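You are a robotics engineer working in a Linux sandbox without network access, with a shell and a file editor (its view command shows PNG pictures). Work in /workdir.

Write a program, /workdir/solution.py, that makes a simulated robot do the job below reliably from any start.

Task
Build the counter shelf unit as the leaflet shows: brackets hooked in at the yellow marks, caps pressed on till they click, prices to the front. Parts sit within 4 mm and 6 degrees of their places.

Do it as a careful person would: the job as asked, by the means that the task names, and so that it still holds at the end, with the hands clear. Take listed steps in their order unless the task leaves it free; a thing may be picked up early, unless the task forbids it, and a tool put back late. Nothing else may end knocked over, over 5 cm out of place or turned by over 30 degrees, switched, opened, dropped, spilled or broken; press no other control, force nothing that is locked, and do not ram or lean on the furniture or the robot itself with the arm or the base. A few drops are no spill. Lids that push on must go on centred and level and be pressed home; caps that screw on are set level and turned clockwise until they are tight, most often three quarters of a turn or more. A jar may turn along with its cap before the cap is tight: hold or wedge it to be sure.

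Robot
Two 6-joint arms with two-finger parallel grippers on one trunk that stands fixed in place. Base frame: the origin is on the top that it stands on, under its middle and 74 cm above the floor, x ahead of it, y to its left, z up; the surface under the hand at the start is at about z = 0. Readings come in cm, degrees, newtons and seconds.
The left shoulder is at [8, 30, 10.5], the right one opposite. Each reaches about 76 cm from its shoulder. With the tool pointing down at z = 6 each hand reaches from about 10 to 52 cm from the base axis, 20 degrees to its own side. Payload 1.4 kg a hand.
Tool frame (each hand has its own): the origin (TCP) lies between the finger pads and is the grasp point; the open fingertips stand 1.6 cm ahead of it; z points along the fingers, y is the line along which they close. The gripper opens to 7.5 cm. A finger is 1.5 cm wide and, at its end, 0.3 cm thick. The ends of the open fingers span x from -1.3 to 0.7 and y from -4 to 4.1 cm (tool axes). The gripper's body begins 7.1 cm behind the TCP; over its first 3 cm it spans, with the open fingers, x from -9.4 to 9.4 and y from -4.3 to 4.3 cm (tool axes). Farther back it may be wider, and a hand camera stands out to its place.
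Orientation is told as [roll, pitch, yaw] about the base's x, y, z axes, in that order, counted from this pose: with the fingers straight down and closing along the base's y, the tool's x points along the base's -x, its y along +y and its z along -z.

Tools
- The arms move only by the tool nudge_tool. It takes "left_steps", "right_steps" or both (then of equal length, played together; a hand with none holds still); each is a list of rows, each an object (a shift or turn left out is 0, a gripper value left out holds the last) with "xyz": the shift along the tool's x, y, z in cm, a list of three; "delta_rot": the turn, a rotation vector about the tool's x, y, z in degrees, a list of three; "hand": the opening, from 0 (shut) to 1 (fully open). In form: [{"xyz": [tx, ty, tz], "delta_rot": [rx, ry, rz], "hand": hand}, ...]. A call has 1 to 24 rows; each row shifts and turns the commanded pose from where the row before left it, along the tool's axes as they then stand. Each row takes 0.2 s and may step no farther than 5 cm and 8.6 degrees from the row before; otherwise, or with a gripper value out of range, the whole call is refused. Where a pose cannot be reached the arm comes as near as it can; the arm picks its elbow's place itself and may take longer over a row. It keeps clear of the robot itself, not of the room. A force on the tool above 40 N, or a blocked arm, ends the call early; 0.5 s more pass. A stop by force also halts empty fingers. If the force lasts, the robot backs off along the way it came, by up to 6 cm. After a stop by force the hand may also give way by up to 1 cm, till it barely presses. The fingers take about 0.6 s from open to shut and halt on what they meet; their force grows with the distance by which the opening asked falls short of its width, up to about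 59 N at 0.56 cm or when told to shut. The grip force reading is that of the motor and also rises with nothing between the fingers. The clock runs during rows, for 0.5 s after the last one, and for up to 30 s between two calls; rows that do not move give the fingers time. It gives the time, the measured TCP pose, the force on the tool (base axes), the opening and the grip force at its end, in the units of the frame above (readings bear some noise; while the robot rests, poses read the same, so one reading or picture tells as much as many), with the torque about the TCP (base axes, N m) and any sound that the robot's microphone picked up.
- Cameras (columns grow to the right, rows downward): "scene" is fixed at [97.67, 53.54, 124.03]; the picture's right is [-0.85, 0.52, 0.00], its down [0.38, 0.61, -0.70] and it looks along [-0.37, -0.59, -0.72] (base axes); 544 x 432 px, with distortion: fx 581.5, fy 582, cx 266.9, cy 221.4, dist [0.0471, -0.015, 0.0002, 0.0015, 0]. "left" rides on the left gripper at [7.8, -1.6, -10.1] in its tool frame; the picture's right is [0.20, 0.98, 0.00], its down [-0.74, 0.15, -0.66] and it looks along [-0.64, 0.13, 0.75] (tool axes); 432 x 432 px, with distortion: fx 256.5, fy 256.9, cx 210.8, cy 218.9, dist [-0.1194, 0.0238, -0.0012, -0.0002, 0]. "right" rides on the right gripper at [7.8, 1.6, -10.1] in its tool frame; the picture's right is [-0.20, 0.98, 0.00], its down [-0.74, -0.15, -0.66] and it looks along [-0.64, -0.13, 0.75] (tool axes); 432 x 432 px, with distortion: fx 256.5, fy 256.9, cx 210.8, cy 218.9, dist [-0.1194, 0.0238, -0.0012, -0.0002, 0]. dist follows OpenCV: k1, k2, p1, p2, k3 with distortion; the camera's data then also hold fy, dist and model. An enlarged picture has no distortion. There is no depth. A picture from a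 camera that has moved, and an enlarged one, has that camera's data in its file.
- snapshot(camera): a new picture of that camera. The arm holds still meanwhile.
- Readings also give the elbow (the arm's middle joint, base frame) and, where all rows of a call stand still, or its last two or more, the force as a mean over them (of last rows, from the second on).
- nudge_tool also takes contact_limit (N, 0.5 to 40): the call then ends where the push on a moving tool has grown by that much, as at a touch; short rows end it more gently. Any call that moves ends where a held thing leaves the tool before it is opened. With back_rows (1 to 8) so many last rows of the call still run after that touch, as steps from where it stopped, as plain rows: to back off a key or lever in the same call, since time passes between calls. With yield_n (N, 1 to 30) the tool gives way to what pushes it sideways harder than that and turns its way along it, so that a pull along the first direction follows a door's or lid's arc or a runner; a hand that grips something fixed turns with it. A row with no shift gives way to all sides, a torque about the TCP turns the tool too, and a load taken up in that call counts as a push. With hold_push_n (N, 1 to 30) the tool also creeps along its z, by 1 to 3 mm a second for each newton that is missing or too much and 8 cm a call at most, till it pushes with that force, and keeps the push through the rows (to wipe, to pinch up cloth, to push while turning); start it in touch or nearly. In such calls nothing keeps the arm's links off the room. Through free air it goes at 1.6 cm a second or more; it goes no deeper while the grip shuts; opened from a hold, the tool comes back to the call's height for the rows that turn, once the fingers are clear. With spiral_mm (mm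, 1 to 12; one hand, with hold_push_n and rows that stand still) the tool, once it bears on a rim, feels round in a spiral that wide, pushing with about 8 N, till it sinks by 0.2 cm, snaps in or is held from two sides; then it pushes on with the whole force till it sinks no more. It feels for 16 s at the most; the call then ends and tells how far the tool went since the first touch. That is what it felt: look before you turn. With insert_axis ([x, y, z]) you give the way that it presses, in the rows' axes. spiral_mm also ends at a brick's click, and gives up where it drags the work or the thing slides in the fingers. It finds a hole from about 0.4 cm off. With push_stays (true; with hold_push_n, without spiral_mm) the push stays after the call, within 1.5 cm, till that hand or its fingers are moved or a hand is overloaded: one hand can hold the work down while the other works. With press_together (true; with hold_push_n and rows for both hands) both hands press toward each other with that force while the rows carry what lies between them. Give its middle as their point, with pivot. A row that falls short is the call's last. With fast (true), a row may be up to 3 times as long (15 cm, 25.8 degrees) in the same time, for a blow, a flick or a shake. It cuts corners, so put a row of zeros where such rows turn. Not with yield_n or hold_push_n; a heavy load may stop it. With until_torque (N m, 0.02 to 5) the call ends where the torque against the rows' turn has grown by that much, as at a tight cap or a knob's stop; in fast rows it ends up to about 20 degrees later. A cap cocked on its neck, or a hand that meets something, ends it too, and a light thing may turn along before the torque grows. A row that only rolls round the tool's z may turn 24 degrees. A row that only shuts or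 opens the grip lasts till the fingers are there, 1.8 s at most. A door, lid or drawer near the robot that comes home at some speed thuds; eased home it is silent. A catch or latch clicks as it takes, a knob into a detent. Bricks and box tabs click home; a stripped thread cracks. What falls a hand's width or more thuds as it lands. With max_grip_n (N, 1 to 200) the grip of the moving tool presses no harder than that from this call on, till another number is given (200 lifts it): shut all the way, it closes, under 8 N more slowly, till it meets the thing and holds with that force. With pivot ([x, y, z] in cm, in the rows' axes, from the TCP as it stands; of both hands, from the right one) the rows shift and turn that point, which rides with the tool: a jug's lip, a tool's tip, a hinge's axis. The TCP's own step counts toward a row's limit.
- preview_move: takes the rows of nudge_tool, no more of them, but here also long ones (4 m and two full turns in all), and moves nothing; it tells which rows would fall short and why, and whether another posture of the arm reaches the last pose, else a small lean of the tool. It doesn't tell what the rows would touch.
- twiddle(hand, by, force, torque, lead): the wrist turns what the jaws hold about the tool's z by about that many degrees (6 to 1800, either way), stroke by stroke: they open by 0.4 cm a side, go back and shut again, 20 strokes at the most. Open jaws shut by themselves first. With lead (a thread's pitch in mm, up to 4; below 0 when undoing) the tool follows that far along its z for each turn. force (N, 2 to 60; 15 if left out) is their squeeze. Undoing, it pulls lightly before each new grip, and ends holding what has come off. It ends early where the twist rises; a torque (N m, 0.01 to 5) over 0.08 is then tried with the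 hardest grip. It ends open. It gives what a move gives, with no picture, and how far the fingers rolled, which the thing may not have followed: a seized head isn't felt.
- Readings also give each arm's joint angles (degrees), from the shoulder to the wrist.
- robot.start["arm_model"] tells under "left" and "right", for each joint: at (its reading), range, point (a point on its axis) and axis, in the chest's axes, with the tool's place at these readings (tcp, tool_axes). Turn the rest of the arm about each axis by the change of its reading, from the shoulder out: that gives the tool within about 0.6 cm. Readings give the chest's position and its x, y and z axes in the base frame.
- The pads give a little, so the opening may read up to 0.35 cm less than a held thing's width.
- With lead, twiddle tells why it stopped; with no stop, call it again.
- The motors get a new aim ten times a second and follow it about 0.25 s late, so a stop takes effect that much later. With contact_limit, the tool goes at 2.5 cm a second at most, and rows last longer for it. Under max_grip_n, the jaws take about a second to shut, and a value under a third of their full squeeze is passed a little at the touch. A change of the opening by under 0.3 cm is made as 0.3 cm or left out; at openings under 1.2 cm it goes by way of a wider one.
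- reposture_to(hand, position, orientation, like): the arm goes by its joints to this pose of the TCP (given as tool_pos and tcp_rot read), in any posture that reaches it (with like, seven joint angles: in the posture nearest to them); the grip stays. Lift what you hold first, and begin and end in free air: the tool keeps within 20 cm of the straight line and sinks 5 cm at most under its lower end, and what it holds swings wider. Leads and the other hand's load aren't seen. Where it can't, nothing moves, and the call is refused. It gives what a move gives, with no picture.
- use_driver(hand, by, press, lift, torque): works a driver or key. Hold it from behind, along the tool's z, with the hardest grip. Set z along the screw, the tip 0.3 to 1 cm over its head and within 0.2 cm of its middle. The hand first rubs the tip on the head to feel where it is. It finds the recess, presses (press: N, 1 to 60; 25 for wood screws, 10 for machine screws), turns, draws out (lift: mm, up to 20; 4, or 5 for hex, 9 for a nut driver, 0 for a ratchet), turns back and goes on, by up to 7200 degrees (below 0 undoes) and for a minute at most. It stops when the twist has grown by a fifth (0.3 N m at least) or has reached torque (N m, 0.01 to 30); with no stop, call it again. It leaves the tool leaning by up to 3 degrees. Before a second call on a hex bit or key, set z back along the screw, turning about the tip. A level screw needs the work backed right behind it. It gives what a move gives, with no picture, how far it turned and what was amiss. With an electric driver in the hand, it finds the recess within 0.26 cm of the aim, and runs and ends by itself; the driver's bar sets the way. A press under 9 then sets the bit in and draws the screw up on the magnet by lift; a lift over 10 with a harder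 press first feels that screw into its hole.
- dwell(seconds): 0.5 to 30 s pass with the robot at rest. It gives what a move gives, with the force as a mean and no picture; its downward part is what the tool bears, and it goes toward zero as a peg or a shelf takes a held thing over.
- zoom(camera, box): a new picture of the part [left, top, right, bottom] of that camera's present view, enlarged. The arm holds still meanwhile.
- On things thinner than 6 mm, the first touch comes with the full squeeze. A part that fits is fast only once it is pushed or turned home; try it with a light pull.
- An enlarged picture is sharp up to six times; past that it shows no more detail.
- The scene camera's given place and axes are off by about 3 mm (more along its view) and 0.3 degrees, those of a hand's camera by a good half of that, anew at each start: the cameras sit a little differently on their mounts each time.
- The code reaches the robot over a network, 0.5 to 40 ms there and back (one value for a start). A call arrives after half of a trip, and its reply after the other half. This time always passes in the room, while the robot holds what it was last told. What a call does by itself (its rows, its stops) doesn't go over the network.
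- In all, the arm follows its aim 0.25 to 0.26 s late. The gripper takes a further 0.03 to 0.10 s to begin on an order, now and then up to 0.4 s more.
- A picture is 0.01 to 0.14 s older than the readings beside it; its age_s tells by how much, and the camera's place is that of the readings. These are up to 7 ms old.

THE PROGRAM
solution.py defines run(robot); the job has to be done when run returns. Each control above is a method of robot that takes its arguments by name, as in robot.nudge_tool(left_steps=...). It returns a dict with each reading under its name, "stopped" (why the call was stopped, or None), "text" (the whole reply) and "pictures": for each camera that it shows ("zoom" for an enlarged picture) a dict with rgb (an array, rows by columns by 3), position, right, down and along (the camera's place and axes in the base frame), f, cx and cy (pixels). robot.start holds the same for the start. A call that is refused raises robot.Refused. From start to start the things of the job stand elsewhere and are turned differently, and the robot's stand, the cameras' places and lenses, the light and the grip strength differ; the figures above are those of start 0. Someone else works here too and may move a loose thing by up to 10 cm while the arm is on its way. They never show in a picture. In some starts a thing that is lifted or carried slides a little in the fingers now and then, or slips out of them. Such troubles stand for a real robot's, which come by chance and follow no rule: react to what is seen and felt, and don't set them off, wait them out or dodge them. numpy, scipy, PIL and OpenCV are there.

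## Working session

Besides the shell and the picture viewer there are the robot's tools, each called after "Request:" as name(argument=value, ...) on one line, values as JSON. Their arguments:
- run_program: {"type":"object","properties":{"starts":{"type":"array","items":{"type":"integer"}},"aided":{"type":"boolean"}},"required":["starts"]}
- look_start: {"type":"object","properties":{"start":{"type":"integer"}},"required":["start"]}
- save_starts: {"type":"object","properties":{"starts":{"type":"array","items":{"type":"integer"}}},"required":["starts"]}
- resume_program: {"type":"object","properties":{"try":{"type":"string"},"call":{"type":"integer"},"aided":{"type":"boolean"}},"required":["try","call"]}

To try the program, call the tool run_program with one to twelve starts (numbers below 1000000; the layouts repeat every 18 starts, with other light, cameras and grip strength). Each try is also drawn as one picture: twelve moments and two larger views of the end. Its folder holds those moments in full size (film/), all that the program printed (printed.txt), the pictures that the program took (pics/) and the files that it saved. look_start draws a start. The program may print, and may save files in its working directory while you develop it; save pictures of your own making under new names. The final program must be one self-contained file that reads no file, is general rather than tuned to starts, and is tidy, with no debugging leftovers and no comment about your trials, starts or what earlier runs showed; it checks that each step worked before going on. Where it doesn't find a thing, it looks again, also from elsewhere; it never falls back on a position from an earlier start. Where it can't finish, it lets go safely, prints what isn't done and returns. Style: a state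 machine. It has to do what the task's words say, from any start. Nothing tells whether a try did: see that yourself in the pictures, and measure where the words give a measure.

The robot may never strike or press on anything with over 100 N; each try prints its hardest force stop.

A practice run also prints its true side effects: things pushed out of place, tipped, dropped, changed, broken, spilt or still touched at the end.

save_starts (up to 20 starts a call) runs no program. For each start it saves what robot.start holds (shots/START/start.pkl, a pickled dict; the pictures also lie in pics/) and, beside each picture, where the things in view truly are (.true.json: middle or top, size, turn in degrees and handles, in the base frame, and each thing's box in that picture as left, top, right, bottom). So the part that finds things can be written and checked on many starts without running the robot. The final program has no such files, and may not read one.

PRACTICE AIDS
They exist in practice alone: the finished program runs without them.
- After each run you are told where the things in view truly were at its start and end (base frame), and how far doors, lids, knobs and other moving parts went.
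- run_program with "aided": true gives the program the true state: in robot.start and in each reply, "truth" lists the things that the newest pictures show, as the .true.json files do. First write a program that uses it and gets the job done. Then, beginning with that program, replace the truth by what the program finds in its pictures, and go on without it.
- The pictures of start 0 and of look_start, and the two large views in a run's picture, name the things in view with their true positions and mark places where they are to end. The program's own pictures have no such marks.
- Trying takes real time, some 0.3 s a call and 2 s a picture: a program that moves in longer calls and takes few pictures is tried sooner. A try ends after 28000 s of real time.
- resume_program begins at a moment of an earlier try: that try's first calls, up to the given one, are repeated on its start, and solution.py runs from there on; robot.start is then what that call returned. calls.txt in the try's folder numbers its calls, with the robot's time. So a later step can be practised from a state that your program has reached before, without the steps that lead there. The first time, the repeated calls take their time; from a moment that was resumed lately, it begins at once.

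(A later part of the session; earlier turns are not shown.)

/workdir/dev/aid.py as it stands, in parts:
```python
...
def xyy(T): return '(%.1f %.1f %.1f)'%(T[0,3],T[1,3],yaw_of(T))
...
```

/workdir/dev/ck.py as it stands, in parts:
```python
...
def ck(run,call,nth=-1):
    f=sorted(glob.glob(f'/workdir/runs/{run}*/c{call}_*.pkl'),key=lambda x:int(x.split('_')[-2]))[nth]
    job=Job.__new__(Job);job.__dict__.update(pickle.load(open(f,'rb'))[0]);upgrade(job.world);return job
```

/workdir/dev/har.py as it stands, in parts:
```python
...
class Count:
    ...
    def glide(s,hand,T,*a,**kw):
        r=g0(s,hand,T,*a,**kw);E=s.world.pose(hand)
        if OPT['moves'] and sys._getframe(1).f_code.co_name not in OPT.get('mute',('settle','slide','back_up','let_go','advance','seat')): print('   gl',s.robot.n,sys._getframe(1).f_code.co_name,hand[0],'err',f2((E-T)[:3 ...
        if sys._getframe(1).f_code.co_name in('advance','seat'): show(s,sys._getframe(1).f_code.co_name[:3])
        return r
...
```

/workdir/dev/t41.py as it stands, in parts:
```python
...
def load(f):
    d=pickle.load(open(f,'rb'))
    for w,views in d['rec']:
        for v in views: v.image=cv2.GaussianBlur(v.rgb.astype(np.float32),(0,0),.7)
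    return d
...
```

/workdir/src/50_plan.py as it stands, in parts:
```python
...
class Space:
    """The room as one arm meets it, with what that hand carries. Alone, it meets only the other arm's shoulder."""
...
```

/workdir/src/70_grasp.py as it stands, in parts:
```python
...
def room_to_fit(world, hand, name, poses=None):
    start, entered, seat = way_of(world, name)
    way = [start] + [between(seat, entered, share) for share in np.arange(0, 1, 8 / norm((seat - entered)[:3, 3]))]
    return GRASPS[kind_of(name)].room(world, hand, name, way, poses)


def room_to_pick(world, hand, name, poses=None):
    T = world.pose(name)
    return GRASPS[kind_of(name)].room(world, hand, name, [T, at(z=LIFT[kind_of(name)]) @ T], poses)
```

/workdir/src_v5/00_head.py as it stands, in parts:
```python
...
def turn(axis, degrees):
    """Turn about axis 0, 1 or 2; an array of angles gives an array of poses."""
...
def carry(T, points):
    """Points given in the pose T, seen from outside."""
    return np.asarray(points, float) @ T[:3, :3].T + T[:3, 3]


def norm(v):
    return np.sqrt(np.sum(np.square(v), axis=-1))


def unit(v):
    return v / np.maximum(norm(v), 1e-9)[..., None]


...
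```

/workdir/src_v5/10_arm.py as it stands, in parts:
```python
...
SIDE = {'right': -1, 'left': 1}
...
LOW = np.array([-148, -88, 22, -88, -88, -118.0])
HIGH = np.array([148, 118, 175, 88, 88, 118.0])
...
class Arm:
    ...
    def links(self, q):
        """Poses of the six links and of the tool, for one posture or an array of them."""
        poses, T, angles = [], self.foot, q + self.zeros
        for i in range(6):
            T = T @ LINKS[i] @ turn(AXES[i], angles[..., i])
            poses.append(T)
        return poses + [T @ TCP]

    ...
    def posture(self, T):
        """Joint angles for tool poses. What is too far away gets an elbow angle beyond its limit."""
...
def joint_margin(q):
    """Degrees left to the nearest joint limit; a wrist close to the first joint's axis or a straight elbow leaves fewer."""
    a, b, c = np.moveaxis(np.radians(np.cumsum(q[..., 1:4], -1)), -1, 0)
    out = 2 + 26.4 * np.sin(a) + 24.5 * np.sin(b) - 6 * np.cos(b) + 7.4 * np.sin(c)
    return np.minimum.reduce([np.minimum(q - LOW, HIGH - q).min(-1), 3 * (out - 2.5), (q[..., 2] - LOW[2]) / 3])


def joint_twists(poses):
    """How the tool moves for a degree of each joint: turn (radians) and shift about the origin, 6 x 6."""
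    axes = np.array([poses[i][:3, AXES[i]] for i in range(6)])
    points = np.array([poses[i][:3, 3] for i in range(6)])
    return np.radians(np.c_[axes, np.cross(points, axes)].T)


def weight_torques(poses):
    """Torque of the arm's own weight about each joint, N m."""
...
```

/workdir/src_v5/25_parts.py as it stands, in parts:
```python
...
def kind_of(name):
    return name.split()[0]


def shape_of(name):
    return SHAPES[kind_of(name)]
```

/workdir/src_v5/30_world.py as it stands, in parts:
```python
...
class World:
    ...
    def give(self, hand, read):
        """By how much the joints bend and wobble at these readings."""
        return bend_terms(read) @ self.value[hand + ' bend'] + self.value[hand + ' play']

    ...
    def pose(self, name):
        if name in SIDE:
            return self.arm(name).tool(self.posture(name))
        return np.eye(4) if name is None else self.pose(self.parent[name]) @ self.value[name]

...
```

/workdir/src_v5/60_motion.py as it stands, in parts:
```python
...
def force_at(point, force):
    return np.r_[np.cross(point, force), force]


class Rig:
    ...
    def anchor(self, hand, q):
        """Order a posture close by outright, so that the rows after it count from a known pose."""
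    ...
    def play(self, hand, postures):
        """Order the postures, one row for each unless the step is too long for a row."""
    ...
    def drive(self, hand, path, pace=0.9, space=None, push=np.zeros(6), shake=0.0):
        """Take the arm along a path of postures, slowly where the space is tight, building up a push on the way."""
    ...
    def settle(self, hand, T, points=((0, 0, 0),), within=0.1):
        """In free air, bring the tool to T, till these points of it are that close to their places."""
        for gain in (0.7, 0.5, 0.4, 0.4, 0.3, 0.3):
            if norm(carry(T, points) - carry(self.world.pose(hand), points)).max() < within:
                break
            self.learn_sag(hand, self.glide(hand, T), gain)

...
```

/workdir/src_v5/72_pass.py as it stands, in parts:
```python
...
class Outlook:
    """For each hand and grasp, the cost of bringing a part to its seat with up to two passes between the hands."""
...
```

```bash
cd /workdir && ./lr 064_start152 1098 1140 | cut -c1-170; echo; ./lr 064_start159 1076 1112 | cut -c1-170; echo; ./lr 064_start157 921 965 | cut -c1-170; ./lr 064_start157 1104 1130 | cut -c1-170
```

```text
== 1098 pick rail 2 t1592 cpu251
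 reach left rail 2 0. 2. -0.2 0. 270. 45. -49. 43. 74. 36. -34. -40.
 see 1106 rail 2 98/96 moved 0.01 0.01 -0.14 -0.03 -0.03 -0.01
 see 1111 rail 2 94/87 moved 0.05 -0.04 -0.07 -0.01 -0.02 0.02
 gl 1112 reach l err 0.52 -0.50 1.06 | -1.28 -1.79 0.06 F 0. 0. 2. 
 gl 1113 reach l err 0.48 -0.36 1.06 | -0.83 -1.87 0.32 F 1. -0. 2. 
 gl 1114 reach l err 0.44 -0.00 0.96 | -0.32 -1.40 0.61 F 1. 0. -0. 
pick: the left fingers do not get to the rail 2
== 1114 recover rail 2 t1619 cpu254
 search 1121 scene rack 92 99 (47.3 -9.6 2.4)
 see 1125 rail 2 99 moved 0.06 -0.55 -0.10 -0.03 -0.04 -0.02
Find 1125 rail 2 True 99 47.2 -5.3 1.7 tilt 1
== 1125 pick rail 2 t1634 cpu256
 reach left rail 2 0. 2. -0.2 0. 270. 45. -49. 43. 74. 37. -34. -39.
 see 1133 rail 2 99/99 moved 0.04 -0.65 0.03 0.01 -0.01 -0.01
 see 1137 rail 2 98/98 moved 0.07 -0.09 -0.12 -0.01 0.04 0.00
 gl 1138 reach l err 0.04 -0.08 0.22 | -0.14 -0.37 0.05 F -1. -1. 4. 
 grip 1139 left 0.82 50.5
 gl 1140 pick l err -0.13 -0.12 0.36 | -0.01 -0.06 -0.20 F 1. -1. 0. 

== 1076 pick rail 2 t1509 cpu256
 reach left rail 2 0. 0. -0.2 0. 270. 40. -39. 27. 98. 24. -26. -37.
 see 1084 rail 2 99/98 moved -0.01 -0.08 -0.20 0.02 -0.01 -0.01
 see 1087 rail 2 98/98 moved -0.00 -0.02 -0.08 -0.02 -0.01 0.00
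 gl 1088 reach l err 0.21 -0.22 1.05 | -0.67 -0.95 -0.15 F -1. -0. 2. 
 gl 1089 reach l err 0.23 -0.21 1.01 | -0.54 -1.01 -0.19 F -3. 1. 4. 
 gl 1090 reach l err 0.22 -0.22 1.01 | -0.48 -1.24 -0.36 F -3. 0. 3. 
pick: the left fingers do not get to the rail 2
== 1090 recover rail 2 t1533 cpu259
 see 1099 rail 2 99 moved -0.09 -0.23 0.21 -0.02 -0.09 0.01
Find 1099 rail 2 True 99 46.5 5. 1.7 tilt 2
== 1099 pick rail 2 t1546 cpu260
 reach left rail 2 0. 0. -0.2 0. 270. 40. -39. 27. 98. 24. -26. -36.
 see 1105 rail 2 98/99 moved 0.09 0.13 -0.22 0.01 -0.04 -0.02
 see 1109 rail 2 98/98 moved -0.03 -0.13 -0.03 -0.02 -0.01 0.00
 gl 1110 reach l err 0.00 -0.02 0.15 | -0.08 -0.07 -0.09 F -0. 0. -1. 
 grip 1111 left 0.84 52.4
 gl 1112 pick l err -0.01 -0.09 0.11 | 0.06 0.11 -0.12 F 1. -1. 1. 

== 921 pick shelf 2 t1304 cpu227
 reach right shelf 2 4.98 6.5 1.4 0. 90. -45. -78. 29. 108. 29. -43. 106.
 see 929 shelf 2 98/99 moved -0.17 -0.56 -0.05 -0.01 -0.00 0.02
 see 936 shelf 2 97/98 moved 0.09 0.11 -0.03 -0.01 -0.05 0.01
 gl 937 reach r err 0.25 -0.54 1.69 | -2.07 -2.17 0.19 F -2. -0. 5. 
 gl 938 reach r err 0.36 -0.58 1.75 | -1.83 -2.86 0.21 F -0. -1. 6. 
 gl 939 reach r err 0.39 -0.58 1.77 | -2.24 -3.14 0.32 F -2. 0. 4. 
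pick: the right fingers do not get to the shelf 2
== 939 recover shelf 2 t1341 cpu230
 search 947 scene board 88 82 (37.2 -65.8 92.0)
 see 951 scene camera 80 moved -0.00 0.00 -0.00 -0.01 -0.00 0.00
 see 951 right camera 51 66 58 FAILED
 see 951 shelf 2 94 moved -0.01 -0.03 -0.04 0.02 -0.00 0.00
Find 951 shelf 2 True 94 37.7 -72.1 2.3 tilt 0
== 951 pick shelf 2 t1359 cpu233
 reach right shelf 2 4.98 -3.5 1.4 0. 270. 20. -48. 52. 50. 65. -14. -50.
 see 957 shelf 2 93/74 93/74 91/74 94/87 moved -0.36 -0.35 -0.01 -0.01 -0.04 -0.01
 see 962 shelf 2 84/96 86/96 83/96 83/96 moved 0.19 -0.08 0.10 -0.12 0.00 -0.01
 gl 963 reach r err -0.02 -0.00 0.29 | -0.11 -0.24 0.15 F -1. 3. -0. 
 grip 964 right 0.27 55.0
 gl 965 pick r err 0.05 0.29 -1.12 | 1.41 0.59 0.10 F 1. -1. -2. 
== 1104 return_rack t1577 cpu262
 reach right rack 6. 8.17 3.3 0. 0. 30. 34. 46. 61. 46. 14. 27.
 see 1112 rack 97/97 moved -0.06 0.06 -0.05 0.01 -0.03 0.00
 see 1116 rack 99 moved 0.02 -0.05 -0.04 -0.01 -0.05 -0.00
 gl 1117 reach r err 0.06 0.01 0.31 | 0.08 -0.36 -0.07 F -2. -2. 0. 
 gl 1118 reach r err -0.07 -0.04 -0.65 | -0.14 0.63 0.02 F -1. 0. -0. 
 gl 1119 reach r err 0.22 0.06 0.67 | 0.34 -0.86 0.06 F 1. 1. 1. 
return_rack: the right fingers do not get to the rack
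== 1119 recover t1601 cpu263
== 1123 return_rack t1608 cpu264
 reach right rack 6. 8.17 3.3 0. 0. 30. 34. 46. 61. 46. 14. 27.
 see 1128 rack 97/99 moved -0.05 0.05 0.05 0.01 0.04 -0.00
 see 1135 rack 99 moved 0.06 -0.05 -0.03 -0.00 -0.03 -0.00
 gl 1136 reach r err 0.07 -0.21 -0.14 | -0.18 0.23 -0.08 F 1. 0. -0. 
 grip 1137 right 4.99 54.5
 gl 1142 relax r err 0.19 -0.22 0.03 | -0.14 -0.16 -0.28 F 1. 1. -0. 
 see 1146 rack 94/97 moved -0.03 0.01 -0.40 0.15 -0.31 -0.01
```

```bash
cd /workdir && cat > dev/x_shake.py <<'E'
from har import *
V=['A']
def follow(self, hand, rows, pushes, shake):
    world, last, orders = self.world, self.world.joints[hand], []
    for q, push in zip(rows, pushes):
        poses = world.arm(hand).links(q)
        aim = q - world.give(hand, q - world.give(hand, q))
        friction = FRICTION + LOAD_FRICTION * np.abs(weight_torques(poses))
        rest = aim + self.sag[hand]
        lead = friction*np.tanh((aim - last) / 0.04)
        k={'A':1,'B':1,'C':1-.5*shake,'D':1,'E':1-.5*shake}[V[0]]
        orders.append(rest + k*lead + friction * shake * SHAKE * (-1) ** len(orders))
        last = aim
    self.push[hand] = pushes[-1]
    n=len(orders)
    tail={'A':[orders[-1],rest],'B':[rest+lead,rest],'C':[rest+k*lead,rest],'E':[rest+lead,rest],
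          'D':[rest+a*friction*SHAKE*(-1)**(n+i) for i,a in enumerate(np.linspace(3,0,10))]}[V[0]]
    self.play(hand, orders + tail)
    return last - world.joints[hand]
def test(j):
    Rig.follow=follow;w=j.world;R=collections.defaultdict(list)
    for h in SIDE:
        for P in (at(35,35*SIDE[h],22),at(52,40*SIDE[h],18)@turn(1,-30)):
            V[0]='A';T0=P@DOWN
            j.anchor(h,w.joints[h]+(0,-3,0,0,0,0));j.drive(h,[w.arm(h).posture(T0)]);j.settle(h,T0)
            for v in 'ABCDE':
                for lab,size,pace,shake in (('short',.45,.08,1.),('long',2.5,.08,1.),('plain',2.5,.25,0.),('plainshort',.3,.25,0.)):
                    if not shake and v in 'BCE': continue
                    V[0]=v
                    for i in range(6):
                        d=size*unit(RNG.normal(size=3)-.3*(w.pose(h)-T0)[:3,3]);T=at(*(w.pose(h)-T0)[:3,3]+d)@T0
                        j.glide(h,T,pace,shake=shake);e=(w.pose(h)-T)[:3,3];R[lab,v].append((norm(e),e@unit(d)))
    for k in sorted(R): a=np.array(R[k]);print(k,'rms %.2f max %.2f along %.2f'%(np.sqrt((a[:,0]**2).mean()),a[:,0].max(),a[:,1].mean()))
E
./sol "first=test,stop=lambda j,s:True,moves=False" "from x_shake import test"
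```

```text
(no output)
```

Request:
run_program(starts=[157,152], aided=true)

```text
start 157: the program crashed; ended at 3 s after 2 calls; force stops 0; side effects: none; picture: runs/065_start157/film.png
truly, at the start (base frame, cm): shelf unit base middle [27.8, -36.5, 2.6], turned 90.0 degrees; slotted upright middle [38.3, -2.2, 13.9], turned 90.0 degrees; slotted upright middle [28.3, -2.2, 13.9], turned 90.0 degrees; back panel middle [36.4, -19.3, 3.9], turned -180.0 degrees; back panel middle [36.4, -16.0, 3.9], turned -180.0 degrees; back panel middle [36.4, -12.7, 3.9], turned -180.0 degrees; shelf bracket middle [45.9, -48.2, 3.5], turned 90.0 degrees; shelf bracket middle [45.9, -44.0, 3.5], turned 90.0 degrees; small shelf middle [36.5, -71.7, 2.3], turned 180.0 degrees; price rail middle [36.3, -9.4, 1.7], turned -180.0 degrees; shelf bracket middle [45.9, -39.8, 3.5], turned 90.0 degrees; shelf bracket middle [45.9, -35.6, 3.5], turned 90.0 degrees; small shelf middle [36.5, -59.3, 2.3], turned -180.0 degrees; price rail middle [36.3, -6.2, 1.7], turned -180.0 degrees; post cap middle [48.3, -30.8, 1.3], turned 168.0 degrees; post cap middle [43.9, -25.5, 1.3], turned 90.0 degrees
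truly, at the end (base frame, cm): shelf unit base middle [27.8, -36.5, 2.6], turned 90.0 degrees; slotted upright middle [38.3, -2.2, 13.9], turned 90.0 degrees; slotted upright middle [28.3, -2.2, 13.9], turned 90.0 degrees; back panel middle [36.4, -19.3, 3.9], turned -180.0 degrees; back panel middle [36.4, -16.0, 3.9], turned -180.0 degrees; back panel middle [36.4, -12.7, 3.9], turned -180.0 degrees; shelf bracket middle [45.9, -48.2, 3.5], turned 90.0 degrees; shelf bracket middle [45.9, -44.0, 3.5], turned 90.0 degrees; small shelf middle [36.5, -71.7, 2.3], turned 180.0 degrees; price rail middle [36.3, -9.4, 1.7], turned -180.0 degrees; shelf bracket middle [45.9, -39.8, 3.5], turned 90.0 degrees; shelf bracket middle [45.9, -35.6, 3.5], turned 90.0 degrees; small shelf middle [36.5, -59.3, 2.3], turned -180.0 degrees; price rail middle [36.3, -6.2, 1.7], turned -180.0 degrees; post cap middle [48.3, -30.8, 1.3], turned 168.0 degrees; post cap middle [43.9, -25.5, 1.3], turned 90.0 degrees
Traceback (most recent call last):
  File "solution.py", line 6, in run
    go(robot,first=test,stop=lambda j,s:True,moves=False)
    ~~^^^^^^^^^^^^^^^^^^^^^^^^^^^^^^^^^^^^^^^^^^^^^^^^^^^
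  File "/workdir/dev/har.py", line 106, in go
    if 'first' in OPT: OPT['first'](job)
                       ~~~~~~~~~~~~^^^^^
  File "/workdir/dev/x_shake.py", line 25, in test
    j.anchor(h,w.joints[h]+(0,-3,0,0,0,0));j.drive(h,[w.arm(h).posture(T0)]);j.settle(h,T0)
                                                                             ~~~~~~~~^^^^^^
  File "/workdir/src/60_motion.py", line 166, in settle
    self.learn_sag(hand, self.glide(hand, T), gain)
                         ~~~~~~~~~~^^^^^^^^^
  File "/workdir/dev/har.py", line 47, in glide
    r=g0(s,hand,T,*a,**kw);E=s.world.pose(hand)
  File "/workdir/src/60_motion.py", line 146, in glide
    raise Trouble(f'the {hand} arm cannot reach')
lib.Trouble: the right arm cannot reach

start 152: the program crashed; ended at 3 s after 2 calls; force stops 0; side effects: none; picture: runs/065_start152/film.png
truly, at the start (base frame, cm): shelf unit base middle [22.8, -36.5, 2.6], turned 90.0 degrees; slotted upright middle [31.5, -2.4, 13.9], turned 89.0 degrees; slotted upright middle [21.5, -2.1, 13.9], turned 89.0 degrees; back panel middle [29.1, -19.4, 3.9], turned 179.0 degrees; back panel middle [29.1, -16.1, 3.9], turned 179.0 degrees; back panel middle [29.2, -12.8, 3.9], turned 179.0 degrees; shelf bracket middle [40.9, -48.2, 3.5], turned 90.0 degrees; shelf bracket middle [40.9, -44.0, 3.5], turned 90.0 degrees; small shelf middle [31.3, -71.7, 2.3], turned 180.0 degrees; price rail middle [29.3, -9.5, 1.7], turned 179.0 degrees; shelf bracket middle [40.9, -39.8, 3.5], turned 90.0 degrees; shelf bracket middle [40.9, -35.6, 3.5], turned 90.0 degrees; small shelf middle [31.4, -59.3, 2.3], turned 180.0 degrees; price rail middle [29.4, -6.3, 1.7], turned 179.0 degrees; post cap middle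 [34.4, -31.1, 1.3], turned -73.0 degrees; post cap middle [38.9, -25.5, 1.3], turned 90.0 degrees
truly, at the end (base frame, cm): shelf unit base middle [22.8, -36.5, 2.6], turned 90.0 degrees; slotted upright middle [31.5, -2.4, 13.9], turned 89.0 degrees; slotted upright middle [21.5, -2.1, 13.9], turned 89.0 degrees; back panel middle [29.1, -19.4, 3.9], turned 179.0 degrees; back panel middle [29.1, -16.1, 3.9], turned 179.0 degrees; back panel middle [29.2, -12.8, 3.9], turned 179.0 degrees; shelf bracket middle [40.9, -48.2, 3.5], turned 90.0 degrees; shelf bracket middle [40.9, -44.0, 3.5], turned 90.0 degrees; small shelf middle [31.3, -71.7, 2.3], turned 180.0 degrees; price rail middle [29.3, -9.5, 1.7], turned 179.0 degrees; shelf bracket middle [40.9, -39.8, 3.5], turned 90.0 degrees; shelf bracket middle [40.9, -35.6, 3.5], turned 90.0 degrees; small shelf middle [31.4, -59.3, 2.3], turned 180.0 degrees; price rail middle [29.4, -6.3, 1.7], turned 179.0 degrees; post cap middle [34.4, -31.1, 1.3], turned -73.0 degrees; post cap middle [38.9, -25.5, 1.3], turned 90.0 degrees
Traceback (most recent call last):
  File "solution.py", line 6, in run
    go(robot,first=test,stop=lambda j,s:True,moves=False)
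    ~~^^^^^^^^^^^^^^^^^^^^^^^^^^^^^^^^^^^^^^^^^^^^^^^^^^^
  File "/workdir/dev/har.py", line 106, in go
    if 'first' in OPT: OPT['first'](job)
                       ~~~~~~~~~~~~^^^^^
  File "/workdir/dev/x_shake.py", line 25, in test
    j.anchor(h,w.joints[h]+(0,-3,0,0,0,0));j.drive(h,[w.arm(h).posture(T0)]);j.settle(h,T0)
                                                                             ~~~~~~~~^^^^^^
  File "/workdir/src/60_motion.py", line 166, in settle
    self.learn_sag(hand, self.glide(hand, T), gain)
                         ~~~~~~~~~~^^^^^^^^^
  File "/workdir/dev/har.py", line 47, in glide
    r=g0(s,hand,T,*a,**kw);E=s.world.pose(hand)
  File "/workdir/src/60_motion.py", line 146, in glide
    raise Trouble(f'the {hand} arm cannot reach')
lib.Trouble: the right arm cannot reach
```

```bash
cd /workdir && paste runs/065_start157/log.txt runs/065_start152/log.txt | cut -c1-200
```

```text
(no output)
```

```bash
cd /workdir && sed -i 's/at(35,35\*SIDE\[h\],22),/at(35,35*SIDE[h],22)@turn(1,-40),/; s/18)@turn(1,-30)/18)@turn(1,-45)/' dev/x_shake.py && cat > /tmp/t.py <<'E'
import sys;sys.path.insert(0,'/workdir/dev')
from aid import *
for P in (at(35,-35,22)@turn(1,-40),at(52,-40,18)@turn(1,-45)): q=RECKONED['right'].posture(P@DOWN);print(q.round(),joint_margin(q))
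E
python /tmp/t.py
```

```text
[-13. -19. 104.  55.  -8. -10.] 27.47308711253857
[-15.  14.  85.  37. -11. -11.] 21.01140762998458
```

Request:
run_program(starts=[157], aided=true)

```text
start 157: the program ran to its end; ended at 791 s after 356 calls; force stops 0; side effects: none; picture: runs/066_start157/film.png
truly, at the start (base frame, cm): shelf unit base middle [27.8, -36.5, 2.6], turned 90.0 degrees; slotted upright middle [38.3, -2.2, 13.9], turned 90.0 degrees; slotted upright middle [28.3, -2.2, 13.9], turned 90.0 degrees; back panel middle [36.4, -19.3, 3.9], turned -180.0 degrees; back panel middle [36.4, -16.0, 3.9], turned -180.0 degrees; back panel middle [36.4, -12.7, 3.9], turned -180.0 degrees; shelf bracket middle [45.9, -48.2, 3.5], turned 90.0 degrees; shelf bracket middle [45.9, -44.0, 3.5], turned 90.0 degrees; small shelf middle [36.5, -71.7, 2.3], turned 180.0 degrees; price rail middle [36.3, -9.4, 1.7], turned -180.0 degrees; shelf bracket middle [45.9, -39.8, 3.5], turned 90.0 degrees; shelf bracket middle [45.9, -35.6, 3.5], turned 90.0 degrees; small shelf middle [36.5, -59.3, 2.3], turned -180.0 degrees; price rail middle [36.3, -6.2, 1.7], turned -180.0 degrees; post cap middle [48.3, -30.8, 1.3], turned 168.0 degrees; post cap middle [43.9, -25.5, 1.3], turned 90.0 degrees
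truly, at the end (base frame, cm): shelf unit base middle [27.8, -36.5, 2.6], turned 90.0 degrees; slotted upright middle [38.3, -2.2, 13.9], turned 90.0 degrees; slotted upright middle [28.3, -2.2, 13.9], turned 90.0 degrees; back panel middle [36.4, -19.3, 3.9], turned -180.0 degrees; back panel middle [36.4, -16.0, 3.9], turned -180.0 degrees; back panel middle [36.4, -12.7, 3.9], turned -180.0 degrees; shelf bracket middle [45.9, -48.2, 3.5], turned 90.0 degrees; shelf bracket middle [45.9, -44.0, 3.5], turned 90.0 degrees; small shelf middle [36.5, -71.7, 2.3], turned 180.0 degrees; price rail middle [36.3, -9.4, 1.7], turned -180.0 degrees; shelf bracket middle [45.9, -39.8, 3.5], turned 90.0 degrees; shelf bracket middle [45.9, -35.6, 3.5], turned 90.0 degrees; small shelf middle [36.5, -59.3, 2.3], turned -180.0 degrees; price rail middle [36.3, -6.2, 1.7], turned -180.0 degrees; post cap middle [48.3, -30.8, 1.3], turned 168.0 degrees; post cap middle [43.9, -25.5, 1.3], turned 90.0 degrees
```

```bash
cd /workdir && cat runs/066_start157/log.txt | cut -c1-200
```

```text
('long', 'A') rms 0.25 max 0.42 along -0.04
('long', 'B') rms 0.24 max 0.45 along -0.02
('long', 'C') rms 0.29 max 0.54 along -0.10
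('long', 'D') rms 0.23 max 0.43 along -0.02
('long', 'E') rms 0.25 max 0.42 along -0.06
('plain', 'A') rms 0.21 max 0.32 along -0.04
('plain', 'D') rms 0.24 max 0.35 along 0.01
('plainshort', 'A') rms 0.22 max 0.34 along -0.09
('plainshort', 'D') rms 0.22 max 0.40 along -0.05
('short', 'A') rms 0.25 max 0.54 along 0.02
('short', 'B') rms 0.25 max 0.37 along -0.09
('short', 'C') rms 0.22 max 0.37 along -0.09
('short', 'D') rms 0.20 max 0.33 along -0.01
('short', 'E') rms 0.25 max 0.42 along -0.10
== 356 survey ['upright 1'] t791 cpu7
END ['upright 1', 'upright 2', 'panel 1', 'panel 2', 'panel 3', 'cap 1', 'cap 2', 'bracket 1', 'bracket 2', 'shelf 1', 'rail 1', 'bracket 3', 'bracket 4', 'shelf 2', 'rail 2'] []
```

```bash
cd /workdir && ./lr 064_start153 978 1100 | cut -c1-150; echo; ./lr 064_start155 1190 1300 | cut -c1-150; grep -n "def why" -A22 dev/aid.py; cat dev/ck.py
```

```text
== 978 pick shelf 2 t1406 cpu241
pick: no hand can take the shelf 2
== 979 recover shelf 2 t1406 cpu243
 see 988 right camera 77 78 96 moved 0.38 -1.43 0.58 0.33 -0.15 0.50
 see 988 shelf 2 93 moved 0.09 -1.09 0.04 0.05 0.22 -0.34
Find 988 shelf 2 True 93 36.3 -56.7 1.9 tilt 1
== 988 pick shelf 2 t1423 cpu245
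pick: no hand can take the shelf 2
== 989 recover shelf 2 t1423 cpu248
 see 996 right camera 84 84 85 moved 1.01 0.47 -0.14 -0.22 0.11 -0.34
 see 996 shelf 2 95 moved 0.49 0.22 -0.09 -0.04 -0.22 0.14
Find 996 shelf 2 True 95 36.5 -56.8 2.1 tilt 1
== 996 pick shelf 2 t1434 cpu249
 reach right shelf 2 4.98 2. 1.4 0. 270. 45. -47. 3. 131. 15. -31. -41.
 see 1001 shelf 2 92/98 moved -0.44 -0.02 0.07 -0.03 0.11 0.04
 see 1004 shelf 2 94/96 moved -0.21 -0.25 0.20 -0.18 -0.16 0.01
 gl 1005 reach r err -0.08 0.10 0.06 | 0.04 0.12 -0.10 F -0. 0. -1. 
 grip 1006 right 0.26 56.8
 gl 1007 pick r err -0.47 0.36 -0.77 | 1.70 1.34 -0.66 F 0. -0. -2. 
== 1009 bring shelf 2 t1454 cpu255
 see 1011 shelf 2 96/96 moved 0.16 0.21 -0.03 0.32 -0.01 -0.09
== 1011 hand_over shelf 2 t1454 cpu255
 reach left shelf 2 4.98 -6.5 1.4 0. 270. -50. 3. -25. 120. 48. 21. -98.
 see 1019 shelf 2 97/93 moved 2.66 -0.21 0.25 0.16 -0.37 0.05
 see 1024 shelf 2 95/90 moved 0.10 0.03 -0.14 0.02 0.02 -0.08
 gl 1029 reach l err 0.11 0.09 0.32 | 0.02 -0.89 0.17 F -1. -0. 1. 
 gl 1030 reach l err 0.02 0.10 0.07 | 0.21 -0.52 0.30 F -0. -0. 0. 
 grip 1031 left 0.26 57.2
 gl 1032 relax r err 0.02 -0.09 -0.15 | -0.30 0.27 -0.15 F -0. -0. -2. 
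== 1034 bring shelf 2 t1489 cpu257
 see 1036 shelf 2 71/97 94/96 moved 8.78 -1.40 -0.42 0.09 0.71 -0.40
== 1036 hand_over shelf 2 t1489 cpu257
 gl 1041 relax l err 0.07 0.25 -1.26 | 1.21 2.53 0.82 F -1. -0. -2. 
hand_over: something holds the left arm back
== 1041 recover shelf 2 t1500 cpu257
 gl 1042 relax l err 0.10 0.18 -1.15 | 1.16 2.17 0.61 F -1. 1. -1. 
== 1042 bring shelf 2 t1501 cpu257
 see 1044 shelf 2 95/98 moved 0.33 -0.48 0.02 0.14 0.05 0.06
== 1044 hand_over shelf 2 t1501 cpu258
 reach right shelf 2 4.98 8. 1.4 0. 90. 35. 39. -4. 116. -35. 52. 94.
 see 1050 shelf 2 94/95 moved 0.24 1.15 -0.15 0.07 -0.03 0.18
 see 1052 shelf 2 96/83 moved 0.08 0.08 -0.07 0.00 0.12 -0.03
 gl 1054 reach r err 0.02 -0.00 0.05 | -0.21 0.06 -0.07 F -0. 0. -0. 
 grip 1055 right 0.26 57.1
 gl 1056 relax l err 0.02 0.01 -0.15 | 0.11 0.30 0.09 F -0. -0. -2. 
== 1058 bring shelf 2 t1522 cpu259
 see 1060 shelf 2 96/93 moved -0.22 -0.01 0.41 0.03 -0.09 0.05
== 1060 offer shelf 2 t1522 cpu260
 see 1070 shelf 2 98/91 moved 0.37 -0.73 -0.73 -0.21 -0.10 0.10
 see 1076 shelf 2 97/93 moved 0.11 -0.26 0.12 -0.00 0.02 0.01
== 1076 enter shelf 2 t1550 cpu263
 adv 1077 F0.0 part 0.11 0.16 1.57 | 0.3 0.2 0.3
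 adv 1078 F0.0 part 0.17 0.15 1.08 | -0.2 0.4 0.2
 adv 1079 F0.0 part 0.09 0.05 0.58 | 0.0 0.1 0.2
 adv 1080 F0.0 part -0.05 0.06 0.14 | 0.1 -0.0 0.1
 see 1083 shelf 2 96/92 moved 0.04 0.08 -0.18 -0.01 -0.05 0.04
== 1083 seat shelf 2 t1558 cpu264
 adv 1084 F0.0 part -0.09 0.02 0.14 | 0.1 0.1 -0.1
 sea 1085 F2.0 part -0.13 0.01 0.00 | -0.1 0.3 -0.2
 sea 1086 F0.0 part -0.10 -0.00 0.03 | -0.0 0.2 -0.1
 see 1089 shelf 2 96/93 moved -0.01 0.53 -0.03 -0.02 0.00 0.05
== 1089 release shelf 2 t1562 cpu265
== 1091 inspect shelf 2 t1567 cpu265
 see 1094 shelf 2 97/93 moved -0.00 1.15 -0.15 -0.13 0.01 0.05
== 1094 pick rail 2 t1567 cpu266
 reach left rail 2 0. 0. -0.2 0. 270. 35. -32. 24. 101. 26. -20. -30.
 see 1102 rail 2 95/98 moved 0.12 -0.03 0.08 -0.04 -0.03 0.00
 see 1109 rail 2 98/98 moved -0.03 -0.01 -0.06 -0.01 -0.01 0.00
 gl 1110 reach l err -0.08 -0.10 0.15 | 0.10 -0.19 -0.12 F -1. 0. 0. 
 grip 1111 left 0.82 57.1
 gl 1112 pick l err 0.01 -0.17 0.18 | -0.08 -0.14 -0.46 F 0. 1. -1. 

== 1202 enter bracket 4 t1746 cpu318
 adv 1203 F0.0 part 1.05 -0.00 0.75 | 0.0 0.2 -0.1
 adv 1204 F0.0 part 0.57 -0.05 0.76 | 0.0 0.2 0.2
 adv 1205 F0.0 part 0.12 -0.03 0.83 | 0.0 0.2 0.1
 adv 1206 F0.0 part -0.13 -0.05 0.69 | 0.1 -0.2 0.6
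 see 1209 bracket 4 94/86 moved -0.01 0.20 0.12 0.08 0.00 -0.04
== 1209 seat bracket 4 t1754 cpu319
 adv 1210 F0.0 part 0.07 -0.05 0.22 | 0.0 0.1 0.7
 adv 1211 F0.0 part 0.13 -0.08 -0.02 | -0.2 0.5 0.5
 sea 1212 F3.0 part 0.16 -0.09 -0.06 | 0.0 1.0 0.4
 sea 1213 F6.0 part 0.26 -0.14 -0.24 | 0.1 1.4 0.7
 sea 1214 F0.0 part 0.05 -0.09 -0.02 | -0.4 -0.0 0.4
 see 1217 bracket 4 95/88 moved -0.06 0.31 -0.30 0.05 0.08 0.03
== 1217 release bracket 4 t1763 cpu320
== 1219 inspect bracket 4 t1768 cpu321
 see 1222 bracket 4 97/91 moved -0.24 1.09 0.21 0.10 -0.01 0.02
== 1222 pick shelf 2 t1768 cpu322
 reach right shelf 2 4.98 -5. 1.4 0. 270. 5. -36. 48. 58. 72. -5. -33.
 see 1229 shelf 2 88/99 88/99 88/99 88/99 moved -0.15 -0.38 0.12 -0.05 -0.02 0.00
 see 1233 shelf 2 85/96 84/96 84/96 85/96 moved -0.02 -0.08 -0.10 -0.04 -0.04 -0.00
 gl 1234 reach r err -0.12 -0.14 0.12 | -0.01 -0.04 0.20 F -1. 1. 0. 
 grip 1235 right 0.27 51.1
 gl 1236 pick r err 0.12 0.09 -0.48 | 0.64 -0.12 0.13 F -0. -0. -3. 
== 1237 bring shelf 2 t1798 cpu329
 see 1239 shelf 2 92/99 moved 0.02 -0.76 -0.13 -0.01 -0.11 -0.15
== 1239 hand_over shelf 2 t1798 cpu330
 reach left shelf 2 4.98 6.5 1.4 0. 270. 65. -42. 11. 101. 13. -17. 55.
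 see 1246 shelf 2 93/98 moved -0.27 0.77 0.13 -0.12 -0.15 -0.07
 see 1248 shelf 2 97/98 moved -0.00 -0.16 0.10 -0.01 -0.06 -0.07
 gl 1250 reach l err -0.14 0.03 0.18 | -0.03 -0.30 0.13 F -1. 0. -0. 
 grip 1251 left 0.27 51.3
== 1253 bring shelf 2 t1823 cpu333
 see 1255 shelf 2 91/98 moved 0.03 -0.40 -0.10 -0.04 -0.12 -0.10
== 1255 offer shelf 2 t1823 cpu334
 gl 1260 relax l err 0.78 0.19 0.09 | 0.09 -1.20 2.42 F 0. 0. -2. 
offer: something holds the left arm back
== 1260 recover shelf 2 t1837 cpu336
== 1260 bring shelf 2 t1837 cpu336
 see 1262 shelf 2 97/97 moved 0.35 -0.48 1.06 0.21 -0.09 -0.05
== 1262 offer shelf 2 t1837 cpu336
 gl 1265 relax l err 0.89 0.21 0.11 | 0.16 -1.93 1.99 F 2. -0. -1. 
offer: something holds the left arm back
== 1265 recover shelf 2 t1844 cpu338
== 1265 bring shelf 2 t1844 cpu338
 see 1267 shelf 2 98/93 moved 0.39 0.08 0.29 0.06 0.01 0.02
== 1267 offer shelf 2 t1844 cpu339
 see 1274 shelf 2 91/88 moved 1.04 0.10 -0.25 -0.02 -0.00 -0.01
 see 1281 shelf 2 94/87 moved 0.05 -0.04 0.03 0.06 0.05 0.01
== 1281 enter shelf 2 t1864 cpu345
 adv 1282 F0.0 part 0.30 -0.04 1.18 | 0.4 -0.4 0.1
 adv 1283 F0.0 part 0.17 0.09 0.68 | 0.2 -0.4 0.2
 adv 1284 F0.0 part 0.05 -0.07 0.19 | -0.2 -0.4 -0.2
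 see 1287 shelf 2 94/91 moved 0.11 -0.05 0.14 0.06 0.01 0.05
== 1287 seat shelf 2 t1870 cpu346
 adv 1288 F0.0 part 0.11 -0.08 0.20 | -0.1 -0.4 -0.1
 sea 1289 F2.0 part -0.01 -0.10 0.01 | -0.0 0.3 0.3
 sea 1290 F0.0 part -0.05 -0.10 0.06 | -0.1 0.4 0.2
 see 1293 shelf 2 94/90 moved 0.03 0.24 -0.11 -0.02 0.00 0.04
== 1293 release shelf 2 t1875 cpu348
== 1295 inspect shelf 2 t1882 cpu349
 see 1298 shelf 2 93/94 moved -0.04 1.16 0.20 -0.08 -0.09 0.09
== 1298 pick rail 2 t1882 cpu350
 reach left rail 2 0. 0. -0.2 0. 270. 45. -38. 29. 98. 23. -27. -34.
 see 1306 rail 2 97/93 moved 0.00 -0.05 -0.20 -0.06 -0.06 -0.01
 see 1312 rail 2 98/98 moved -0.01 -0.00 -0.03 -0.01 -0.00 0.00
 gl 1313 reach l err 0.05 -0.07 0.19 | -0.19 -0.28 -0.01 F -0. -0. -0. 
 grip 1314 left 0.84 51.1
 gl 1315 pick l err 0.16 -0.13 0.34 | 0.00 -0.21 0.02 F -0. 0. 0. 
55:def why(w,h,T,opening,ignore=()):
56-    s=Space(w,h,opening,ignore,alone=True);q=s.arm.posture(T);c,r=place_balls(s.balls,s.arm.links(q))
57-    lab=[(k,tuple(b[:3].round(1).tolist())) for k,B in s.balls.items() for b in B]
58-    o=sorted((round(float((d:=shape_of(n).distance(carry(inv(w.pose(n)),c))-r).min()),2),n,lab[d.argmin()]) for n in w.things() if n not in ignore and w.parent[n]!=h)
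59-    return q.round(),round(float(joint_margin(q))),o[:2]
60-def built(st,upto,site=None):
61-    S={}
62-    for c in 'abcd': S.update(pickle.load(open(f'/workdir/tmp/site{c}.pkl','rb')))
63-    w=world(st);site=S[st][0] if site is None else site;sh=shifts_needed(w,site[None])[0];w.value['base']=site
64-    for (n,d),s in zip(ASIDE.items(),sh): w.value[n]=w.value[n]@at(*np.multiply(d,min(s,4)))
65-    for name in STEPS:
66-        if name==upto: break
67-        w.value[name],w.parent[name]=way_of(w,name)[-1],None
68-    return w
from aid import *
def ck(run,call,nth=-1):
    f=sorted(glob.glob(f'/workdir/runs/{run}*/c{call}_*.pkl'),key=lambda x:int(x.split('_')[-2]))[nth]
    job=Job.__new__(Job);job.__dict__.update(pickle.load(open(f,'rb'))[0]);upgrade(job.world);return job
```

```bash
cd /workdir && cat > /tmp/t.py <<'E'
import sys;sys.path.insert(0,'/workdir/dev')
from ck import *
print(LOW,HIGH)
for r,cs in (('064_start153',(1034,1036,1041,1042,1044)),('064_start155',(1255,1260,1265,1281))):
    for c in cs:
        j=ck(r,c);w=j.world;h='left';print(c,w.joints[h].round(1),'order-j',(j.order[h]-w.joints[h]).round(1),'sag',j.sag[h].round(1),'gap',Space(w,h).gap(w.posture(h),5).round(1),w.pose('shelf 2')[:3,3].round(1))
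j=ck('064_start153',978);w=j.world
for h in SIDE: print(h,room_to_pick(w,h,'shelf 2')[0].max(),room_to_fit(w,h,'shelf 2')[0].max(),(room_to_fit(w,h,'shelf 2')[0]>.1).sum())
o=Outlook(w,'shelf 2',50);print({h:(np.isfinite(c).sum(),c.min()) for h,c in o.costs.items()})
print(xyy(w.pose('board')),w.pose('shelf 2').round(2),xyy(w.pose('leaflet')))
E
python /tmp/t.py; sed -n '1256,1262p' runs/064_start155/calls.txt | cut -c1-300; sed -n 1,60p src/10_arm.py
```

```text
[-148.  -88.   22.  -88.  -88. -118.] [148. 118. 175.  88.  88. 118.]
1034 [  7.4 -22.  121.5  45.2  27.5 -94.1] order-j [ 0.   0.2 -0.2 -1.1  1.  -0. ] sag [ 0.3  0.3  0.1  0.1 -0.7 -0.1] gap [3.9] [44.2 17.6 18.6]
1036 [  7.4 -22.  121.5  45.2  27.5 -94.1] order-j [ 0.   0.2 -0.2 -1.1  1.  -0. ] sag [ 0.3  0.3  0.1  0.1 -0.7 -0.1] gap [3.4] [44.6 17.1 18. ]
1041 [-23.6 -39.6 141.   -5.4 -25.3 -94.9] order-j [ 0.2 -0.3 -0.3 -3.9  0.1 -0.5] sag [ 0.3  0.3  0.1  0.1 -0.7 -0.1] gap [5.] [48.  16.2 32.4]
1042 [-23.6 -39.1 141.1  -3.7 -25.9 -94.8] order-j [ 0.2 -0.5 -0.4 -3.2 -0.1 -0.6] sag [ 0.3  0.3  0.1  0.1 -0.7 -0.1] gap [5.] [48.3 16.4 30.9]
1044 [-23.6 -39.1 141.1  -3.7 -25.9 -94.8] order-j [ 0.2 -0.5 -0.4 -3.2 -0.1 -0.6] sag [ 0.3  0.3  0.1  0.1 -0.7 -0.1] gap [5.] [48.2 16.3 30.7]
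1255 [-42.   10.  100.8  13.2 -16.6  55.1] order-j [ 0.1  0.1  0.1 -2.   0.   0.1] sag [-0.  -0.2  0.4 -0.4 -0.1  0.1] gap [3.4] [49.8 -2.  13.8]
1260 [-32.3 -15.3 104.   39.5  38.6  28.6] order-j [-0.1 -0.2 -0.4  0.5  2.7  0.8] sag [-0.  -0.2  0.4 -0.4 -0.1  0.1] gap [-0.7] [26.5 -4.5 24.5]
1265 [-29.1 -13.2  97.5  49.7  41.1  33.4] order-j [-0.2 -0.1 -0.5  1.   2.5  0.3] sag [-0.  -0.2  0.4 -0.4 -0.1  0.1] gap [-0.4] [26.6 -2.5 24.9]
1281 [-26.1 -17.9 106.6  52.5  58.8  36.9] order-j [-0.1 -0.4 -0.8 -1.2  1.4 -0.2] sag [-0.1 -0.2 -0.4 -0.9  0.6 -0.1] gap [-0.3] [19.  -1.4 24.5]
right 1.3377585771934062 2.5 53
left -2.6103488140795688 2.5 69
{'right': (np.int64(199), np.float64(0.02423794699908547)), 'left': (np.int64(266), np.float64(0.02423794699908547))}
(36.5 -50.6 89.9) [[  0.    -1.    -0.    36.54]
 [  1.     0.     0.   -56.82]
 [ -0.    -0.     1.     1.46]
 [  0.     0.     0.     1.  ]] (19.3 -57.6 1.3)
1256 1824.7 s reposture_to
1257 1828.2 s nudge_tool
1258 1830.8 s reposture_to
1259 1835.7 s nudge_tool
1260 1837.1 s nudge_tool
1261 1837.1 s zoom
1262 1837.1 s zoom


# ---------------------------------------------------------------- the arms

SIDE = {'right': -1, 'left': 1}
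OTHER = {'right': 'left', 'left': 'right'}
AXES = (2, 1, 1, 1, 0, 2)
LINKS = (at(), at(2), at(z=26.4), at(-6, 0, 24.5), at(z=7.4), at())
TCP = at(4.4, 0, 16.63)
LOW = np.array([-148, -88, 22, -88, -88, -118.0])
HIGH = np.array([148, 118, 175, 88, 88, 118.0])
MASSES = ((1, 1.3, (0, 0, 13)), (2, 0.95, (-5, 0, 12)), (3, 0.46, (-5, 0, 6)), (4, 0.37, (0, 0, 0)), (5, 0.7, (0, 0, 7)))
HAND_CAMERA = {hand: axes_pose((7.77, -1.61 * s, -10.1), (0.2029 * s, 0.9792, 0), (-0.7385, 0.153 * s, -0.6567),
                               (-0.643, 0.1332 * s, 0.7542)) for hand, s in SIDE.items()}


class Arm:
    """An arm's chain of links, from the pose of its foot and the angles at which its joints read zero."""

    def __init__(self, foot, zeros=0.0):
        self.foot, self.zeros = foot, zeros

    def links(self, q):
        """Poses of the six links and of the tool, for one posture or an array of them."""
        poses, T, angles = [], self.foot, q + self.zeros
        for i in range(6):
            T = T @ LINKS[i] @ turn(AXES[i], angles[..., i])
            poses.append(T)
        return poses + [T @ TCP]

    def tool(self, q):
        return self.links(q)[6]

    def posture(self, T):
        """Joint angles for tool poses. What is too far away gets an elbow angle beyond its limit."""
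        T = inv(self.foot) @ T @ inv(TCP)
        swing = np.arctan2(T[..., 1, 3], T[..., 0, 3])
        R = turn(2, -np.degrees(swing)) @ T
        pitch = (np.arctan2(R[..., 0, 2], R[..., 2, 2]) + np.pi / 4) % (2 * np.pi) - np.pi / 4
        out, up = R[..., 0, 3] - 2 - 7.4 * np.sin(pitch), R[..., 2, 3] - 7.4 * np.cos(pitch)
        upper, fore = 26.4, np.hypot(6, 24.5)
        bend = np.arccos(np.clip((out ** 2 + up ** 2 - upper ** 2 - fore ** 2) / (2 * upper * fore), -1, 1))
        shoulder = np.arctan2(out, up) - np.arctan2(fore * np.sin(bend), upper + fore * np.cos(bend))
        elbow = bend + np.arctan2(6, 24.5)
        wrist = pitch - shoulder - elbow, np.arcsin(np.clip(-R[..., 1, 2], -1, 1)), np.arctan2(R[..., 1, 0], R[..., 1, 1])
        return np.degrees(np.stack([swing, shoulder, elbow, *wrist], -1)) - self.zeros


RECKONED = {hand: Arm(at(6, 30 * side, 10.5)) for hand, side in SIDE.items()}  # the arms as the robot takes them to be


def joint_margin(q):
    """Degrees left to the nearest joint limit; a wrist close to the first joint's axis or a straight elbow leaves fewer."""
    a, b, c = np.moveaxis(np.radians(np.cumsum(q[..., 1:4], -1)), -1, 0)
    out = 2 + 26.4 * np.sin(a) + 24.5 * np.sin(b) - 6 * np.cos(b) + 7.4 * np.sin(c)
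    return np.minimum.reduce([np.minimum(q - LOW, HIGH - q).min(-1), 3 * (out - 2.5), (q[..., 2] - LOW[2]) / 3])


def joint_twists(poses):
    """How the tool moves for a degree of each joint: turn (radians) and shift about the origin, 6 x 6."""
```

```bash
cd /workdir && cat > /tmp/t.py <<'E'
import sys;sys.path.insert(0,'/workdir/dev')
from ck import *
D=collections.defaultdict(list)
for f in glob.glob('runs/064_*/c*_enter.pkl')+glob.glob('runs/064_*/c*_bring.pkl'):
    d=pickle.load(open(f,'rb'))[0];w=d['world'];n=d['todo'][0];h=w.parent[n]
    if h not in SIDE: continue
    P=w.arm(h).links(w.posture(h));push=force_at(carry(P[6]@w.value[n],shape_of(n).middle),UP)
    s=COMPLIANCE*np.degrees(push@joint_twists(P));D[kind_of(n)].append((s,d['order'][h]-w.joints[h],weight_torques(P),np.r_[d['reply'][h+'_contact_force'],0,0,0]))
for k,v in D.items():
    s,e,g,F=np.array(v).transpose(1,0,2);print(k,len(s),WEIGHTS[k],'W by joint',((s*e).sum(0)/(s*s+1e-9).sum(0)).round(2)[1:],'rms s',np.sqrt((s*s).mean(0)).round(2)[1:],'Fz %.2f'%F[:,2].mean())
E
python /tmp/t.py
```

```text
panel 71 0.5 W by joint [ 1.09  0.91  1.06  1.21 -0.35] rms s [0.27 0.23 0.53 0.11 0.05] Fz -0.88
cap 49 0.1 W by joint [0.49 0.32 0.12 0.32 6.8 ] rms s [0.27 0.22 0.52 0.24 0.  ] Fz -0.23
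bracket 139 0.4 W by joint [0.65 0.61 0.45 0.52 0.75] rms s [0.26 0.24 0.66 0.23 0.24] Fz -0.44
upright 46 2.0 W by joint [ 3.09  2.82  3.12  3.06 14.06] rms s [0.27 0.27 0.7  0.33 0.  ] Fz -2.45
shelf 68 1.0 W by joint [1.23 1.24 1.89 2.7  1.77] rms s [0.29 0.26 0.76 0.39 0.15] Fz -1.23
rail 45 0.3 W by joint [0.53 0.6  0.48 0.72 0.68] rms s [0.3  0.24 0.49 0.25 0.01] Fz -0.34
```

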